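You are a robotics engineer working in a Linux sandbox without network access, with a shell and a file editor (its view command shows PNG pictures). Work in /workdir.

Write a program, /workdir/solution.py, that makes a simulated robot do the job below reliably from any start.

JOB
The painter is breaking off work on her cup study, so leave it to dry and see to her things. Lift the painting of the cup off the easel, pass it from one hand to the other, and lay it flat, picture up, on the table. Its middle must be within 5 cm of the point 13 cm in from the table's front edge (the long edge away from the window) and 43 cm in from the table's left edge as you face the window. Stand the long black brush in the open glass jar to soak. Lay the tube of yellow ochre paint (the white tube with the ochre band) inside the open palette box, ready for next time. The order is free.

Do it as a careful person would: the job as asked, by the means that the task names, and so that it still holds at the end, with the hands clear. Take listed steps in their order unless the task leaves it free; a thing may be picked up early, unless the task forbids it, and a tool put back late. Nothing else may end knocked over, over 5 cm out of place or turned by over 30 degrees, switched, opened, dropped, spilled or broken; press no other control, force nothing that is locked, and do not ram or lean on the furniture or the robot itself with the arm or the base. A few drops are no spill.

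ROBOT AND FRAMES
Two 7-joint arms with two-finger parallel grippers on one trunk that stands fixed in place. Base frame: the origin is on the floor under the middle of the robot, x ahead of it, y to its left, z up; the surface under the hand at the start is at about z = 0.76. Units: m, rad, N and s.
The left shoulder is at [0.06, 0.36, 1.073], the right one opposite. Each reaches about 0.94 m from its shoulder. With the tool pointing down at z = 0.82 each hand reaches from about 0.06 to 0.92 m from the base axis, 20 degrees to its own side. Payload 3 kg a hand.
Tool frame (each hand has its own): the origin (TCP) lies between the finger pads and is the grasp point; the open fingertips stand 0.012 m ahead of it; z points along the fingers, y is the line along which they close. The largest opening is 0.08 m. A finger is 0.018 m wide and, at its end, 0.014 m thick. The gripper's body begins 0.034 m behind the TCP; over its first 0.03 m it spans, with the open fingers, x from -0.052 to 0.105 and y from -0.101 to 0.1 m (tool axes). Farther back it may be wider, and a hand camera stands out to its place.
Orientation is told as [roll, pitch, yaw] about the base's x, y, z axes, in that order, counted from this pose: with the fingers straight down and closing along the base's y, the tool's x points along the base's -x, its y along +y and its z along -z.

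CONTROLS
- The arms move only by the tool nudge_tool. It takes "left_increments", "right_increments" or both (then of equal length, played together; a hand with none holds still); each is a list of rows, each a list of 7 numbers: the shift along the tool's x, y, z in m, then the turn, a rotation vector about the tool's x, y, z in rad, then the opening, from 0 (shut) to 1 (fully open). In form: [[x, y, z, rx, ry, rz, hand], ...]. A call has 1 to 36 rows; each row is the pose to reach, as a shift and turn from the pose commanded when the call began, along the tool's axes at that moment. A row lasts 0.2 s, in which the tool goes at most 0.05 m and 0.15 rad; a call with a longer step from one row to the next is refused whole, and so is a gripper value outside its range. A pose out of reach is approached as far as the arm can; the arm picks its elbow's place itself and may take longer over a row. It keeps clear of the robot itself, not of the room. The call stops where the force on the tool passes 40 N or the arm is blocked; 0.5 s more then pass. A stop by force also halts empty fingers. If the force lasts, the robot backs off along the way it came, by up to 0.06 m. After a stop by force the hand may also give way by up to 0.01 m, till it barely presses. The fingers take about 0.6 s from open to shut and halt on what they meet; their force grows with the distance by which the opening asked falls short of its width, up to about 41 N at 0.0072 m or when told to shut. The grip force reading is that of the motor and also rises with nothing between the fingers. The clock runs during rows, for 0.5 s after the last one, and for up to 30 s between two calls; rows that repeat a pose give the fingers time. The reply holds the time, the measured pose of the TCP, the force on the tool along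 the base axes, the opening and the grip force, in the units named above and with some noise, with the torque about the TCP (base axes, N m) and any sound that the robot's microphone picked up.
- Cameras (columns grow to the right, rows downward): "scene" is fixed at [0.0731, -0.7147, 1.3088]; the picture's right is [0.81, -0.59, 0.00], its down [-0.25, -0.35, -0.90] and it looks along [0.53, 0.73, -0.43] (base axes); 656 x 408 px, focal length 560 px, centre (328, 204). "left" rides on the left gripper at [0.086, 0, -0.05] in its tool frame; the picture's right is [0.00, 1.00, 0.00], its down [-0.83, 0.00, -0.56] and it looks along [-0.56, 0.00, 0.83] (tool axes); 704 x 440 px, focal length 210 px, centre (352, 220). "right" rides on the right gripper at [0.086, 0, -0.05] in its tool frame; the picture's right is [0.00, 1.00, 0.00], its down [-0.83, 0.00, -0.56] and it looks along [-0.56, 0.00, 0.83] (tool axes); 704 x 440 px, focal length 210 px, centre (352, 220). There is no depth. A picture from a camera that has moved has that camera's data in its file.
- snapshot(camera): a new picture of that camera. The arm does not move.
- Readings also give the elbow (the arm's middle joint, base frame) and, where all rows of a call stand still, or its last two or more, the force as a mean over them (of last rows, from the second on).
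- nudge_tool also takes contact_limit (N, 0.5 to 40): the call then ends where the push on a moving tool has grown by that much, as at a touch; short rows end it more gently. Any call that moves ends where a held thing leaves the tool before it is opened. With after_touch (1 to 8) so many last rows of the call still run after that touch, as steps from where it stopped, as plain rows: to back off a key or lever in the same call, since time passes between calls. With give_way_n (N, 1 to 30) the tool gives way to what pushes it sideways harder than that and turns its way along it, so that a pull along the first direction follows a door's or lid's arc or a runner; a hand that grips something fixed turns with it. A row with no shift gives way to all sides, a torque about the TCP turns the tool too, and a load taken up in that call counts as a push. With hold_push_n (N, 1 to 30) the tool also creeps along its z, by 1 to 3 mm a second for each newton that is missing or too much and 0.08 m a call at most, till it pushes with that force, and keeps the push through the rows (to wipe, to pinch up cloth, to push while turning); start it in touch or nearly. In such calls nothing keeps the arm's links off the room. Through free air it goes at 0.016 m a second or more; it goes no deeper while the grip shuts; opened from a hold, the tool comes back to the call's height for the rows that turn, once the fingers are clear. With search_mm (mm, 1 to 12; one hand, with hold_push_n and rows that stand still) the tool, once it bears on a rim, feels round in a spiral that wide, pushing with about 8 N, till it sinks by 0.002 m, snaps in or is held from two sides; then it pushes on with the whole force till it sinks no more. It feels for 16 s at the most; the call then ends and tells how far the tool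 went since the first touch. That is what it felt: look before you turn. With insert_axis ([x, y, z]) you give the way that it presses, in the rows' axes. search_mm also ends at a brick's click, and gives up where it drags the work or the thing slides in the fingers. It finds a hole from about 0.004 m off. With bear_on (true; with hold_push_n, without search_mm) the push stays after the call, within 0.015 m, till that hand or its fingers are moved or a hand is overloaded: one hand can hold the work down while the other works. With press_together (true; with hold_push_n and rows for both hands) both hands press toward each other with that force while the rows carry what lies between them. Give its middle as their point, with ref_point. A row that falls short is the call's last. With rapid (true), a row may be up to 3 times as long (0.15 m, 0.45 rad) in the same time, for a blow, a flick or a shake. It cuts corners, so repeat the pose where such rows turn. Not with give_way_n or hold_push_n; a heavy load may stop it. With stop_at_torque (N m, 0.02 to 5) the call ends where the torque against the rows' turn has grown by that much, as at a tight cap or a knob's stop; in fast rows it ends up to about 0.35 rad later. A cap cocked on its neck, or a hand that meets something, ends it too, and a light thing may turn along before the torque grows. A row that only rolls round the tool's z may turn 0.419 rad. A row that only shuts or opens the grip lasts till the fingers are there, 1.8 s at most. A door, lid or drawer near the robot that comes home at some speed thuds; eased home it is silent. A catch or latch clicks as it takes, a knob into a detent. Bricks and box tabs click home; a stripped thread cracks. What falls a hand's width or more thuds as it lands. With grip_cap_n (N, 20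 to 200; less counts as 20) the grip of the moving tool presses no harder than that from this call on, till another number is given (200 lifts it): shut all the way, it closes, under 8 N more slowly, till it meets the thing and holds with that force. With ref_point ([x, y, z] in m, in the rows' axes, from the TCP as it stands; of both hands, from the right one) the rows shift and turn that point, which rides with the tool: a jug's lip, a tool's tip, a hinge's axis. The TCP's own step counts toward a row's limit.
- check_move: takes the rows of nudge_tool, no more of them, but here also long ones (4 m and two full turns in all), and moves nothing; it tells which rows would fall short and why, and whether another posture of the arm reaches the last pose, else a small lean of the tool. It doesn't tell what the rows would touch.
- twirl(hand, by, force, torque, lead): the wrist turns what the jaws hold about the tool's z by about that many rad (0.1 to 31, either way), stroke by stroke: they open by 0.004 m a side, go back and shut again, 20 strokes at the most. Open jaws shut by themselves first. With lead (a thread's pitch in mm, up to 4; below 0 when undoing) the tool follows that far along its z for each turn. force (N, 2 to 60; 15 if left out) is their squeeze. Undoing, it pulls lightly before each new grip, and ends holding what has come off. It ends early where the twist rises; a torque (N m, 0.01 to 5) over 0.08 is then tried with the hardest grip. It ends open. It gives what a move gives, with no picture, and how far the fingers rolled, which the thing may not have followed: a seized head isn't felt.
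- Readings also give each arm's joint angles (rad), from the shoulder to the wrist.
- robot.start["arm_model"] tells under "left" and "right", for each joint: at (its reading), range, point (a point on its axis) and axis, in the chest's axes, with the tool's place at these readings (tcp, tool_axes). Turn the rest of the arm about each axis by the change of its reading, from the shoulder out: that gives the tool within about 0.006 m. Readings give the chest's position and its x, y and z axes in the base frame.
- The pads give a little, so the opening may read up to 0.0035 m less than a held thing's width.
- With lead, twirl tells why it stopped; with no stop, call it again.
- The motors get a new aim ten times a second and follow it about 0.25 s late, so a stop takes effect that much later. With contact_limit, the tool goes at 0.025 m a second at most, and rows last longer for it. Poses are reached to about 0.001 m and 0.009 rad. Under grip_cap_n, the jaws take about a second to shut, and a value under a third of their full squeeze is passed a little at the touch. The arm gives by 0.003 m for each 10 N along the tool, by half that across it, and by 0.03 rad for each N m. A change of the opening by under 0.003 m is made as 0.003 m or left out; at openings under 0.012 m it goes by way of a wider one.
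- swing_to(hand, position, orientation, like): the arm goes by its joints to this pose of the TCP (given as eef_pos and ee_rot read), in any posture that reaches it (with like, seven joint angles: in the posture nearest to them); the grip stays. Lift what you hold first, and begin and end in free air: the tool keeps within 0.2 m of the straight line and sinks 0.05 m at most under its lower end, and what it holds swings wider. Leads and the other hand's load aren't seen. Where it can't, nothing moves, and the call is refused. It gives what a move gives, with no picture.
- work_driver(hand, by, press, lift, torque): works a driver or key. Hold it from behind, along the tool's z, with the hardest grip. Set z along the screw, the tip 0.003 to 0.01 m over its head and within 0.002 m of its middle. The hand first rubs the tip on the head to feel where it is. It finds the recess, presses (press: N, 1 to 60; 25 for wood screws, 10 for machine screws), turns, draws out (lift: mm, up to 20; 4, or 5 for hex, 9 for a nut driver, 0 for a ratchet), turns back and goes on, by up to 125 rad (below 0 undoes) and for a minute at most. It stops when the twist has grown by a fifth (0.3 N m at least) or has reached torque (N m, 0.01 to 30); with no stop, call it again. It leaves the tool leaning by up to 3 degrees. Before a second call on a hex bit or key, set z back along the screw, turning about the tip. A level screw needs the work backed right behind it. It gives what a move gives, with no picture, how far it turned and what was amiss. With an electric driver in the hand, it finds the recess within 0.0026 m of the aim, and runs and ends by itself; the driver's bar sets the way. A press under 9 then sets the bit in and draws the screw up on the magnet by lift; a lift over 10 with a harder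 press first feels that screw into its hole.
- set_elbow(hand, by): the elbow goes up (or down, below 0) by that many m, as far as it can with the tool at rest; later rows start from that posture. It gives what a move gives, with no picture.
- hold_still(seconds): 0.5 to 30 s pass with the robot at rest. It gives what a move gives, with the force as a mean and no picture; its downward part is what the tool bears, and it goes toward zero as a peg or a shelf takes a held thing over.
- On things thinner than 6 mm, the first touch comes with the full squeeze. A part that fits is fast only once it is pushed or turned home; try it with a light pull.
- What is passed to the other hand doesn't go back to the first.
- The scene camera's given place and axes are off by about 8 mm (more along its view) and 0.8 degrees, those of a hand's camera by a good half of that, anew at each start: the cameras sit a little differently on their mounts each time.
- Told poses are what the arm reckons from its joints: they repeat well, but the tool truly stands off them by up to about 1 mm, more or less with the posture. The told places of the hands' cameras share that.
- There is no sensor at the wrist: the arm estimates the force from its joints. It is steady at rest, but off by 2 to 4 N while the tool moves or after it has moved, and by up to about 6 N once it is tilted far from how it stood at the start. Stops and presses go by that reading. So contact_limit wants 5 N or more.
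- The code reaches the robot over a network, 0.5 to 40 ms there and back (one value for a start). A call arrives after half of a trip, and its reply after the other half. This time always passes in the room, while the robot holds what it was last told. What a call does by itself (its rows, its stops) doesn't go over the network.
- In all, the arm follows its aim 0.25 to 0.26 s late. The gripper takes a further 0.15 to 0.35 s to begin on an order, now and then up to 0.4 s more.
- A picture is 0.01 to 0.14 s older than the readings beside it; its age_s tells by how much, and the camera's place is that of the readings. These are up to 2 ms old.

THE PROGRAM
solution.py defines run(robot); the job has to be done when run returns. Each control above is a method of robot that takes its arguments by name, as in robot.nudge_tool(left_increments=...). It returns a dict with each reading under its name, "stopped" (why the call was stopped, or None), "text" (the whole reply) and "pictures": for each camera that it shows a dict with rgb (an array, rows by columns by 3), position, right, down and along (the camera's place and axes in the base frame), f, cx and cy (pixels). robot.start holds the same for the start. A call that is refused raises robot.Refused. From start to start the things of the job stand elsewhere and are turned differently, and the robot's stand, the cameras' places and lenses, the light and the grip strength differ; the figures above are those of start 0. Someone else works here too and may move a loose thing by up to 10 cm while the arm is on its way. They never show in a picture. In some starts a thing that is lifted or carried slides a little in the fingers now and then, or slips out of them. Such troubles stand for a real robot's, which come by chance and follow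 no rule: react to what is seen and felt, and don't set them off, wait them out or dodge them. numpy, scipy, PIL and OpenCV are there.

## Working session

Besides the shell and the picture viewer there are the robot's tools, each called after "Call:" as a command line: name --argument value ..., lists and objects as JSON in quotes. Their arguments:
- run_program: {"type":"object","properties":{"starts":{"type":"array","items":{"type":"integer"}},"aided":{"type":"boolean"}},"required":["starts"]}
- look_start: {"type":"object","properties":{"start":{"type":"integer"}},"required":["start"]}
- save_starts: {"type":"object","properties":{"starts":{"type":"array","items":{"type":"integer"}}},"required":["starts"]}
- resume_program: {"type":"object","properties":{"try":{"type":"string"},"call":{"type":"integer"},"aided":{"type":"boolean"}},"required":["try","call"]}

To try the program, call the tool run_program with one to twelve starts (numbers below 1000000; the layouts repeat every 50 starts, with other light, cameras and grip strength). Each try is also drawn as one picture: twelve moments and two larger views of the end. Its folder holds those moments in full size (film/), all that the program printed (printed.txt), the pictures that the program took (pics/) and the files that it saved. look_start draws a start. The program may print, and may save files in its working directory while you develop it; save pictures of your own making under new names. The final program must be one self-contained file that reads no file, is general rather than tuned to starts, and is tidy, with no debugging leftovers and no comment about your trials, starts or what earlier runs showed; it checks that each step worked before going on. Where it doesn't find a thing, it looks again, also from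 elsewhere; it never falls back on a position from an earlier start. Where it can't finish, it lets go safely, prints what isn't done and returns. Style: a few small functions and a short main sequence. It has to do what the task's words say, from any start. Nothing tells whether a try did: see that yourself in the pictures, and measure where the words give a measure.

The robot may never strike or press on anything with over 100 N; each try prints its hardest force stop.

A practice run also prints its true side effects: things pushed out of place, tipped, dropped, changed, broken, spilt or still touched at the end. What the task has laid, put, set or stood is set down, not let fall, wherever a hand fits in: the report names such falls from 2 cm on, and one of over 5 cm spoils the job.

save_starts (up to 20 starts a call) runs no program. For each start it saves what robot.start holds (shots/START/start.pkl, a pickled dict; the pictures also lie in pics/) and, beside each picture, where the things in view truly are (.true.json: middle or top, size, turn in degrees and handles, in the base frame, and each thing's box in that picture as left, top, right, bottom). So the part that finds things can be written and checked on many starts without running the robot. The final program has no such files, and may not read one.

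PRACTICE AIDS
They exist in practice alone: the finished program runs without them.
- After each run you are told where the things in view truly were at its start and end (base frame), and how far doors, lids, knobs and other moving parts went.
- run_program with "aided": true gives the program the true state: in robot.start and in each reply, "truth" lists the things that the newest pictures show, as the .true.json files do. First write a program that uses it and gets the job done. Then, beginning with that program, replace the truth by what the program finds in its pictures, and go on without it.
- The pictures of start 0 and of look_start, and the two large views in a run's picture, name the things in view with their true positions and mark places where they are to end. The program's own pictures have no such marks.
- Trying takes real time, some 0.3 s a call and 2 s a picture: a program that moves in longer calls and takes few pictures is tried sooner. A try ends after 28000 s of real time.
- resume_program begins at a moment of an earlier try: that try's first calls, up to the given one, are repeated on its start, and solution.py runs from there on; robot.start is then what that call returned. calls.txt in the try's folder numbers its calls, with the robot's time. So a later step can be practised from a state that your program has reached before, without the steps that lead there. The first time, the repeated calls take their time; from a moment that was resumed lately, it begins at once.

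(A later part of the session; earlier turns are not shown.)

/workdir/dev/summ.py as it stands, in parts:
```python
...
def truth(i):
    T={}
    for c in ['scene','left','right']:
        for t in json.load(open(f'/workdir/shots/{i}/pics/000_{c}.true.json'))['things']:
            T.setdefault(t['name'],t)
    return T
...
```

```bash
cd /workdir; cat dev/dump.py; cat dev/summ.py; ls runs; cat runs/019*/log.txt | head -120
```

```text
import sys,os,pickle,glob,time; sys.path.insert(0,'/workdir/dev')
from recs import sheet,recs
exec(open('/workdir/dev/p1.py').read()+open('/workdir/dev/p2.py').read()+open('/workdir/dev/p3.py').read())
from summ import truth
np.set_printoptions(precision=3,suppress=True,linewidth=190)
def load(run):
    f=glob.glob('/workdir/runs/%s/dump.pkl'%run); assert len(f)==1,f
    D=pickle.load(open(f[0],'rb')); D['run']=f[0].split('/')[-2]; D['layout']=int(D['run'].split('start')[1])%50
    D['V']=[View(p['pic'],D['seats'].get(p['cam'],np.zeros(6))) for p in D['pics']]; return D
def loadall(pat='*'): return [load(f.split('/')[-2]) for f in sorted(glob.glob('/workdir/runs/%s/dump.pkl'%pat))]
def gamma(rgb): return (16*np.sqrt(rgb.astype(float).clip(0,254))).astype(np.uint8)
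def bright(t): return (16*np.sqrt(np.nan_to_num(np.exp(t)-6).clip(0,254))).astype(np.uint8)
def overlay(v,look=None,pose=None,k=1):
    im=cv2.resize(gamma(v.picture['rgb'][:330]),None,fx=k,fy=k,interpolation=cv2.INTER_CUBIC)
    if pose is not None:
        for P,col in((look[:,3:6],(0,120,255)),(look[:,:3],(0,255,0))):
            for x,y in v.pixels(P@pose.R.T+pose.p)*k:
                if 0<=x<im.shape[1] and 0<=y<im.shape[0]: im[int(y),int(x)]=col
    return im
def patch(v,pose,x0,x1,hy,res,z=0):
    G=np.stack(np.broadcast_arrays(np.arange(x0,x1,res),np.arange(hy,-hy,-res)[:,None],z),-1)
    return bright(v.sample(G@pose.R.T+pose.p))
def ypr(R): return np.round(Rot.from_matrix(R).as_euler('xyz', degrees=True), 1)
if __name__=='__main__':
    D=load(sys.argv[1]); ims=[];lab=[]
    for n in map(int,sys.argv[2].split(',')):
        f=next((f for f in D['finds'][::-1] if n in f['views']),None)
        look=globals().get(f['name'],UPRIGHT_BRUSH) if f else None
        ims.append(overlay(D['V'][n],look,Pose(*f['found']) if f else None)); lab.append('%d %s %s'%(n,D['pics'][n]['who'],'%s %.2f'%(f['name'],f['score']) if f else ''))
    sheet(ims,'/workdir/view/a.png',int(sys.argv[3]),float(sys.argv[4]),lab)
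import json,pickle,glob,sys,numpy as np
def truth(i):
    T={}
    for c in ['scene','left','right']:
        for t in json.load(open(f'/workdir/shots/{i}/pics/000_{c}.true.json'))['things']:
            T.setdefault(t['name'],t)
    return T
if __name__=='__main__':
  ids=sorted(int(p.split('/')[1]) for p in glob.glob('shots/*'))
  for n in ['cup painting','table front edge','long black flat brush','wash jar','tube of yellow ochre paint','palette box']:
    print(n)
    for i in ids:
        t=truth(i).get(n)
        print('  ',i,{k:v for k,v in t.items() if k not in('name','box')} if t else None)
  for i in ids:
    s=pickle.load(open(f'shots/{i}/start.pkl','rb'))
    print(i,s['left_eef_pos'],s['right_eef_pos'],s['left_ee_rot'],s['pictures']['scene']['position'],s['pictures']['scene']['along'],s['pictures']['scene']['f'],s['pictures']['left']['f'], s['chest position'])
  print(set(n for i in ids for n in truth(i)))
003_start6
005_start0
006_start39
007_start1
007_start12
007_start39
008_start1
009_start1
010_start1
010_start12
011_start1
011_start39
012_start102
013_start102
014_start102
014_start155
014_start208
015_start2
016_start252
016_start322
016_start388
016_start447
016_start510
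016_start564
017_start252
018_start602
019_start602
   5.1 == survey
  49.3 seats [ 4.981 -0.947  1.293  2.185  1.292 -4.457  8.687  3.709 -9.127  4.048  4.189  6.368]
  49.3 find CORNER survey:434 [0, 1, 5, 6] 0.68 ok [0.203 0.629 0.76 ] [ 0.  0. -0.] off 0.120
  60.1 == dry_painting
  67.3 find PAINTING lift_painting:449 [10, 11] 0.93 ok [0.718 0.073 0.86 ] [ 52.4   0.6 -73.6] off 0.098
  73.2 find PAINTING lift_painting:451 [12] 0.92 ok [0.718 0.071 0.86 ] [ 53.3   1.8 -73. ] off 0.005
  83.9 find PAINTING lift_painting:456 [13] 0.92 ok [0.717 0.072 0.86 ] [ 54.7   0.5 -74. ] off 0.006
  87.1   feel l lift_painting:460 False [0.72  0.174 0.906] o 0.044 q [ 0.02  0.73 -0.02  1.82  1.82  1.42  1.2 ]
  88.7   grasp l lift_painting:462 None [0.719 0.174 0.907] o 0.0036 q [ 0.02  0.73 -0.02  1.82  1.82  1.42  1.2 ]
 101.2 find PAINTING pass_painting:480 [14] 0.97 ok [0.46  0.079 0.972] [  0.6   1.1 -67.4] off 0.005
 110.2   grasp r pass_painting:489 None [ 0.497 -0.011  0.97 ] o 0.0036 q [-0.07  0.5   0.39  2.11  1.38  1.5  -0.99]
 127.6 find PAINTING lay_painting:504 [15] 0.93 ok [0.335 0.258 0.904] [  4.5 -60.1 -92.4] off 0.007
 131.1   STOP right lay_painting:506 stopped in row 5 (right hand): the force on the tool changed by as muc [0.334 0.209 0.952] o 0.0036
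 131.1   feel r lay_painting:506 True [0.334 0.209 0.952] o 0.0036 q [0.71 0.3  0.44 2.2  0.54 0.23 0.64]
 132.1 find PAINTING lay_painting:507 [16] 0.92 ok [0.336 0.26  0.873] [ -3.8 -58.  -88.8] off 0.014
 136.7   grasp r lay_painting:511 None [0.337 0.199 0.972] o 0.0034 q [0.66 0.24 0.47 2.22 0.6  0.25 0.6 ]
 153.2 find PAINTING dry_painting:526 [17] 0.87 ok [0.331 0.206 0.762] [  0.    0.  -90.7] off 0.008
 169.4 == soak_brush
 178.2 find JAR soak_brush:639 [18, 19] 0.56 ok [0.583 0.28  0.837] [0. 0. 0.] off 0.106
 188.5 find LYING_BRUSH pick_brush:560 [20, 21] 0.79 ok [ 0.56  -0.549  0.765] [0.  0.  4.2] off 0.525
 198.1   reaches l choose_brush_grip:549 False [0.42  0.451 1.1  ] o 0.0801 q [-0.09 -0.58 -0.14  2.55 -0.08  1.16 -0.18]
 205.1 find LYING_BRUSH pick_brush:566 [22] 0.53 ok [ 0.561 -0.546  0.765] [0.  0.  4.1] off 0.003
 208.2   STOP right pick_brush:571 stopped in row 4 (right hand): the force on the tool changed by as muc [ 0.711 -0.535  0.779] o 0.035
 208.2   feel r pick_brush:571 True [ 0.711 -0.535  0.779] o 0.035 q [-0.1   0.8  -0.17  1.68  0.2   0.67 -0.46]
 209.7 TROUBLE it slipped from the right hand
 219.9 == soak_brush
 228.7 find JAR soak_brush:639 [23, 24] 0.54 ok [0.583 0.279 0.837] [0. 0. 0.] off 0.107
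 239.4 find LYING_BRUSH pick_brush:560 [25, 26] 0.79 ok [ 0.197 -0.206  0.765] [  0.    0.  -70.2] off 0.394
 249.4   reaches l choose_brush_grip:549 False [0.42  0.451 1.1  ] o 0.0801 q [-0.09 -0.58 -0.14  2.55 -0.08  1.16 -0.18]
 249.4   reaches l choose_brush_grip:549 False [0.42  0.451 1.1  ] o 0.0801 q [-0.09 -0.58 -0.14  2.55 -0.08  1.16 -0.18]
 249.4   reaches r choose_brush_grip:549 False [ 0.36 -0.6   1.1 ] o 0.0798 q [-0.26 -0.57 -0.36  2.51 -0.21  1.18 -0.5 ]
 249.4   reaches r choose_brush_grip:549 False [ 0.36 -0.6   1.1 ] o 0.0798 q [-0.26 -0.57 -0.36  2.51 -0.21  1.18 -0.5 ]
 249.4   reaches r choose_brush_grip:549 False [ 0.36 -0.6   1.1 ] o 0.0798 q [-0.26 -0.57 -0.36  2.51 -0.21  1.18 -0.5 ]
 249.4   reaches r choose_brush_grip:549 False [ 0.36 -0.6   1.1 ] o 0.0798 q [-0.26 -0.57 -0.36  2.51 -0.21  1.18 -0.5 ]
 249.4   reaches r choose_brush_grip:549 False [ 0.36 -0.6   1.1 ] o 0.0798 q [-0.26 -0.57 -0.36  2.51 -0.21  1.18 -0.5 ]
 249.4   reaches r choose_brush_grip:549 False [ 0.36 -0.6   1.1 ] o 0.0798 q [-0.26 -0.57 -0.36  2.51 -0.21  1.18 -0.5 ]
 258.9 find LYING_BRUSH pick_brush:566 [27] 0.85 ok [ 0.2   -0.203  0.765] [  0.    0.  -71.1] off 0.006
 261.9   feel r pick_brush:571 False [ 0.271 -0.406  0.775] o 0.0344 q [-1.67 -1.    1.82  2.96  1.63  1.31 -3.32]
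 263.4   grasp r pick_brush:572 None [ 0.271 -0.406  0.775] o 0.005 q [-1.67 -1.    1.82  2.96  1.63  1.31 -3.33]
 264.9   reaches r lay_brush_within_reach:583 False [ 0.27  -0.406  0.814] o 0.0048 q [-1.52 -1.02  1.61  3.01  1.48  1.36 -3.25]
 264.9   SWING right lay_brush_within_reach:583 [ 0.293 -0.068  0.825]
 271.9   feel r lay_brush_within_reach:585 False [ 0.292 -0.068  0.774] o 0.0048 q [ 0.89  0.31  0.04  2.57 -0.41  0.58 -3.4 ]
 286.7 find LYING_BRUSH pick_brush:560 [28, 29] 0.82 ok [ 0.291 -0.282  0.765] [ 0.   0.  89.5] off 0.422
 303.6 find LYING_BRUSH pick_brush:566 [30] 0.62 ok [ 0.295 -0.28   0.765] [ 0.   0.  90.6] off 0.006
 306.5   feel l pick_brush:571 False [ 0.293 -0.065  0.772] o 0.0347 q [ 0.77  0.46  0.24  2.4  -0.36  0.31 -0.23]
 308.0   grasp l pick_brush:572 None [ 0.293 -0.064  0.772] o 0.005 q [ 0.76  0.46  0.25  2.4  -0.36  0.32 -0.23]
 325.1 find JAR stand_brush:608 [31] 0.52 ok [0.58  0.281 0.837] [0. 0. 0.] off 0.004
 329.9 find JAR stand_brush:612 [32] 0.53 ok [0.58  0.282 0.837] [0. 0. 0.] off 0.000
 329.9 find UPRIGHT_BRUSH stand_brush:613 [32] 0.59 NO [0.58  0.282 0.928] [ -0.7 -79.  -57.9] off 0.004
 329.9 TROUBLE the brush was not seen in the hand
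 348.1   feel l let_go:745 False [ 0.294 -0.065  0.773] o 0.005 q [ 0.42  0.53  0.55  2.37 -0.74  0.41  0.04]
 357.3 == soak_brush
 366.1 find JAR soak_brush:639 [33, 34] 0.54 ok [0.584 0.28  0.837] [0. 0. 0.] off 0.106
 376.5 find LYING_BRUSH pick_brush:560 [35, 36] 0.82 ok [ 0.295 -0.282  0.765] [ 0.   0.  90.5] off 0.421
 393.8 find LYING_BRUSH pick_brush:566 [37] 0.69 ok [ 0.299 -0.284  0.765] [ 0.   0.  91.2] off 0.005
 396.6   feel l pick_brush:571 False [ 0.295 -0.069  0.772] o 0.0353 q [ 0.77  0.46  0.24  2.39 -0.36  0.32 -0.21]
 398.1   grasp l pick_brush:572 None [ 0.295 -0.069  0.772] o 0.0053 q [ 0.77  0.46  0.24  2.39 -0.36  0.32 -0.21]
 414.2 find JAR stand_brush:608 [38] 0.52 ok [0.58  0.281 0.837] [0. 0. 0.] off 0.004
 419.0 find JAR stand_brush:612 [39] 0.54 ok [0.58  0.281 0.837] [0. 0. 0.] off 0.000
 419.0 find UPRIGHT_BRUSH stand_brush:613 [39] 0.60 NO [0.575 0.291 0.898] [ -0.  -75.3 -58.8] off 0.036
 419.0 TROUBLE the brush was not seen in the hand
 436.5   feel l let_go:745 False [ 0.295 -0.069  0.772] o 0.0053 q [ 0.47  0.52  0.5   2.36 -0.69  0.39  0.02]
 446.0 == stow_tube
 453.8 find BOX stow_tube:715 [40, 41] 0.88 ok [ 0.546 -0.317  0.77 ] [  0.    0.  -92.1] off 0.247
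 460.7 find TUBE stow_tube:716 [42, 43] 0.82 ok [ 0.8   -0.325  0.767] [  0.    0.  -88.4] off 0.279
 466.6 find TUBE stow_tube:718 [44] 0.91 ok [ 0.799 -0.326  0.767] [  0.    0.  -92.5] off 0.009
 476.8 find TUBE pick_tube:700 [45] 0.85 ok [ 0.798 -0.324  0.767] [  0.    0.  -89.3] off 0.008
 480.1   feel r pick_tube:705 False [ 0.797 -0.347  0.778] o 0.0375 q [ 0.13  0.99 -0.15  1.32  0.17  0.84  1.55]
 482.0   grasp r pick_tube:706 None [ 0.797 -0.347  0.778] o 0.0263 q [ 0.13  0.99 -0.15  1.32  0.17  0.84  1.55]
 487.7 find BOX stow_tube:726 [46] 0.77 ok [ 0.545 -0.319  0.77 ] [  0.    0.  -92.2] off 0.002
 491.3   STOP right stow_tube:731 stopped in row 5 (right hand): the force on the tool changed by as muc [ 0.508 -0.362  0.787] o 0.0263
 491.3   feel r stow_tube:731 True [ 0.508 -0.362  0.787] o 0.0263 q [ 0.2   0.34 -0.16  2.54  0.21  0.26  1.46]
 498.5 find BOXED_TUBE stow_tube:734 [47] 0.85 ok [ 0.494 -0.343  0.776] [  0.    0.  -64.2] off 0.065
```

View /workdir/start0/pics/000_scene.png

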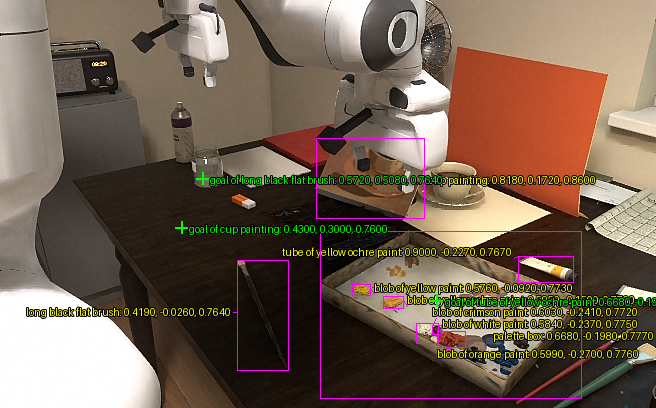

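```bash
cd /workdir && cat > /tmp/t1.py <<'E'
import sys; sys.path.insert(0,'dev')
from summ import truth
import numpy as np
for i in range(50):
    T=truth(i)
    def g(n):
        t=T.get(n); 
        if not t: return None
        return t
    e=g('table front edge'); tp=g('tube of yellow ochre paint'); pa=g('cup painting')
    pc=pa.get('middle') or pa.get('top'); xe,ye=round(pc[0]-.388,2),round(pc[1]-.272,2)
    out=[i,xe,ye]
    for n in ['long black flat brush','wash jar','palette box']:
        t=g(n)
        if t:
            c=t.get('middle') or t.get('top'); out.append('%s (%.3f,%.3f) %s'%(n[:6],c[0]-xe,c[1]-ye,t.get('turn',t.get('turn_deg'))))
        else: out.append(n[:6]+' -')
    print(*out)
print(truth(0)['long black flat brush']); print(sorted(set(n for i in range(50) for n in truth(i))))
E
python /tmp/t1.py
```

```text
Traceback (most recent call last):
  File "/tmp/t1.py", line 11, in <module>
    pc=pa.get('middle') or pa.get('top'); xe,ye=round(pc[0]-.388,2),round(pc[1]-.272,2)
                                                      ~~^^^
TypeError: 'NoneType' object is not subscriptable
```

```bash
cd /workdir && python -c "
import sys; sys.path.insert(0,'dev')
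from summ import truth
T=truth(0)
for k in T: print(T[k])
" | cut -c1-260
```

```text
{'name': 'cup painting', 'centre': [0.818, 0.172, 0.86], 'size': [0.24, 0.18, 0.004], 'yaw': -74.0, 'tilt': 52, 'foot_top_z': [0.787, 0.932], 'box': [316, 138, 424, 218]}
{'name': 'table front edge', 'top': [0.43, -0.1, 0.76], 'size': [1.44, 0.22], 'yaw': -90.0}
{'name': 'long black flat brush', 'centre': [0.419, -0.026, 0.764], 'size': [0.305, 0.011, 0.009], 'yaw': 75.0, 'tilt': 1, 'foot_top_z': [0.757, 0.77], 'box': [237, 260, 288, 370]}
{'name': 'wash jar', 'top': [0.572, 0.508, 0.764], 'size': [0.049, 0.049], 'yaw': -127.0}
{'name': 'tube of yellow ochre paint', 'centre': [0.9, -0.227, 0.767], 'size': [0.024, 0.035, 0.104], 'yaw': -90.0, 'tilt': 83, 'foot_top_z': [0.749, 0.785], 'box': [518, 256, 573, 282]}
{'name': 'palette', 'top': [0.668, -0.198, 0.764], 'size': [0.325, 0.24], 'yaw': 101.0}
{'name': 'blob of yellow ochre paint', 'centre': [0.595, -0.15, 0.773], 'moves': 'slides', 'axis': [0.0, 0.0, -1.0], 'now': -0.0, 'shut_open': [0.0, 0.002], 'box': [383, 296, 403, 308]}
{'name': 'blob of yellow paint', 'centre': [0.576, -0.092, 0.773], 'moves': 'slides', 'axis': [0.0, 0.0, -1.0], 'now': -0.0, 'shut_open': [0.0, 0.002], 'box': [352, 284, 370, 295]}
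{'name': 'blob of white paint', 'centre': [0.584, -0.237, 0.775], 'moves': 'slides', 'axis': [0.0, 0.0, -1.0], 'now': -0.0, 'shut_open': [0.0, 0.002], 'box': [416, 323, 438, 343]}
{'name': 'blob of crimson paint', 'centre': [0.603, -0.241, 0.772], 'moves': 'slides', 'axis': [0.0, 0.0, -1.0], 'now': -0.0, 'shut_open': [0.0, 0.002], 'box': [432, 325, 441, 334]}
{'name': 'blob of orange paint', 'centre': [0.599, -0.27, 0.776], 'moves': 'slides', 'axis': [0.0, 0.0, -1.0], 'now': -0.0, 'shut_open': [0.0, 0.002], 'box': [437, 331, 465, 347]}
{'name': 'palette box', 'centre': [0.668, -0.198, 0.777], 'size': [0.335, 0.25, 0.035], 'yaw': 101.0, 'tilt': 0, 'foot_top_z': [0.76, 0.795], 'box': [320, 231, 581, 398]}
{'name': 'remote number nine key', 'centre': [0.62, 0.016, 0.78], 'handles': [[0.62, 0.016, 0.782]], 'moves': 'slides', 'axis': [0.0, 0.0, -1.0], 'now': -0.0, 'shut_open': [0.0, 0.001]}
{'name': 'remote number six key', 'centre': [0.635, 0.016, 0.78], 'handles': [[0.635, 0.016, 0.782]], 'moves': 'slides', 'axis': [0.0, 0.0, -1.0], 'now': -0.0, 'shut_open': [0.0, 0.001]}
{'name': 'remote number zero key', 'centre': [0.605, 0.029, 0.78], 'handles': [[0.605, 0.029, 0.782]], 'moves': 'slides', 'axis': [0.0, 0.0, -1.0], 'now': -0.0, 'shut_open': [0.0, 0.001]}
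{'name': 'remote number eight key', 'centre': [0.62, 0.029, 0.78], 'handles': [[0.62, 0.029, 0.782]], 'moves': 'slides', 'axis': [0.0, 0.0, -1.0], 'now': -0.0, 'shut_open': [0.0, 0.001]}
```

```bash
cd /workdir && cat > /tmp/t1.py <<'E'
import sys; sys.path.insert(0,'dev')
from summ import truth
import numpy as np
for i in range(50):
    T=truth(i)
    pc=T['cup painting']['centre']; xe,ye=round(pc[0]-.388,2),round(pc[1]-.272,2)
    out=[i,xe,ye]
    for n in ['long black flat brush','wash jar','palette box']:
        t=T.get(n)
        if t:
            c=t.get('centre') or t.get('top'); out.append('%s %.2f,%.2f'%(n[:1],c[0]-xe,c[1]-ye)+(' %d'%t['yaw'] if n[0]!='w' else ''))
        else: out.append(n[:1]+' -')
    print(*out,end=' | ' if i%2==0 else '\n')
E
python /tmp/t1.py
```

```text
0 0.43 -0.1 l -0.01,0.07 75 w 0.14,0.61 p 0.24,-0.10 101 | 1 0.43 -0.2 l -0.00,-0.15 -127 w 0.15,0.64 p 0.26,-0.06 -91
2 0.33 -0.2 l -0.08,-0.15 109 w 0.25,0.48 p 0.22,-0.12 -92 | 3 0.38 -0.1 l -0.01,0.08 -69 w 0.15,0.57 p 0.26,-0.04 179
4 0.33 -0.1 l -0.01,0.04 -42 w 0.27,0.47 p 0.26,-0.06 -91 | 5 0.38 -0.2 l -0.07,-0.15 -121 w 0.15,0.56 p 0.26,-0.06 -91
6 0.38 -0.2 l -0.04,-0.17 118 w 0.35,0.47 p 0.29,-0.08 88 | 7 0.38 -0.15 l -0.00,-0.01 -59 w 0.25,0.48 p 0.29,-0.10 -94
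8 0.43 -0.2 l -0.06,-0.17 -126 w 0.13,0.61 p 0.24,-0.09 97 | 9 0.38 -0.15 l -0.05,0.06 -86 w 0.14,0.66 p 0.27,-0.06 -91
10 0.43 -0.15 l -0.02,-0.13 41 w 0.24,0.47 p 0.26,-0.06 -91 | 11 0.43 -0.2 l -0.02,-0.07 99 w 0.31,0.47 p 0.24,-0.09 -93
12 0.38 -0.15 l -0.01,-0.01 -140 w 0.30,0.47 p 0.27,-0.06 -91 | 13 0.38 -0.15 l -0.03,-0.23 123 w 0.15,0.55 p 0.27,-0.09 -94
14 0.38 -0.15 l 0.01,0.03 72 w 0.25,0.48 p 0.27,-0.06 -91 | 15 0.38 -0.2 l -0.06,0.04 -85 w 0.25,0.48 p 0.21,-0.14 -175
16 0.43 -0.15 l 0.02,-0.08 -106 w 0.30,0.47 p 0.23,-0.12 90 | 17 0.43 -0.1 l -0.07,0.04 84 w 0.34,0.46 p 0.25,-0.12 91
18 0.43 -0.2 l -0.01,0.02 -58 w 0.30,0.47 p 0.24,-0.10 -86 | 19 0.48 -0.15 l -0.11,-0.22 85 w 0.25,0.48 p 0.20,-0.05 180
20 0.43 -0.15 l -0.01,-0.06 118 w 0.25,0.48 p 0.26,-0.09 97 | 21 0.38 -0.15 l -0.04,-0.19 -109 w 0.25,0.48 p -
22 0.33 -0.2 l -0.09,-0.13 92 w 0.25,0.48 p 0.20,-0.12 -89 | 23 0.38 -0.15 l -0.05,-0.01 119 w 0.15,0.60 p 0.27,-0.06 -91
24 0.43 -0.15 l -0.01,-0.19 -132 w 0.15,0.54 p 0.26,-0.06 -91 | 25 0.38 -0.15 l -0.03,0.09 128 w 0.23,0.43 p 0.27,-0.06 -91
26 0.38 -0.2 l 0.04,-0.01 -92 w 0.15,0.57 p 0.26,-0.06 -91 | 27 0.33 -0.2 l -0.05,-0.13 128 w 0.23,0.44 p 0.32,-0.09 -90
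28 0.38 -0.1 l 0.03,-0.13 -65 w 0.13,0.59 p - | 29 0.43 -0.15 l -0.03,-0.05 -112 w 0.14,0.54 p 0.25,-0.08 -6
30 0.38 -0.1 l -0.03,-0.17 133 w 0.23,0.45 p 0.24,-0.11 91 | 31 0.38 -0.1 l 0.06,0.03 69 w 0.31,0.46 p 0.27,-0.06 -91
32 0.38 -0.2 l -0.03,-0.13 -120 w 0.23,0.47 p 0.25,-0.12 -87 | 33 0.38 -0.15 l 0.01,-0.20 94 w 0.23,0.45 p 0.27,-0.06 -91
34 0.38 -0.15 l 0.00,-0.02 -89 w 0.25,0.48 p 0.28,-0.11 -82 | 35 0.38 -0.1 l 0.06,-0.08 102 w 0.25,0.48 p 0.27,-0.06 -91
36 0.33 -0.15 l -0.03,-0.17 -39 w 0.25,0.48 p 0.26,-0.10 99 | 37 0.43 -0.15 l 0.04,-0.15 70 w 0.25,0.48 p -
38 0.33 -0.2 l 0.03,-0.28 -113 w 0.25,0.48 p 0.26,-0.06 -91 | 39 0.38 -0.15 l -0.02,-0.01 156 w 0.38,0.48 p 0.27,-0.06 -91
40 0.33 -0.15 l 0.09,-0.26 -178 w 0.23,0.47 p - | 41 0.38 -0.15 l -0.03,0.01 -84 w 0.25,0.48 p 0.25,-0.12 -176
42 0.38 -0.15 l 0.12,-0.16 84 w 0.24,0.46 p 0.29,-0.09 94 | 43 0.38 -0.15 l -0.06,-0.09 91 w 0.27,0.48 p 0.20,-0.10 156
44 0.43 -0.15 l 0.04,-0.19 -119 w 0.13,0.59 p 0.26,-0.06 -91 | 45 0.38 -0.15 l -0.01,-0.07 148 w 0.23,0.45 p 0.27,-0.06 -91
46 0.38 -0.1 l 0.02,0.02 -65 w 0.38,0.47 p 0.27,-0.06 -91 | 47 0.38 -0.2 l -0.05,-0.20 108 w 0.15,0.56 p 0.27,-0.06 -91
48 0.33 -0.2 l -0.04,0.02 -45 w 0.15,0.60 p 0.26,-0.06 -91 | 49 0.33 -0.15 l 0.02,-0.01 -130 w 0.16,0.68 p 0.26,-0.06 -91
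```

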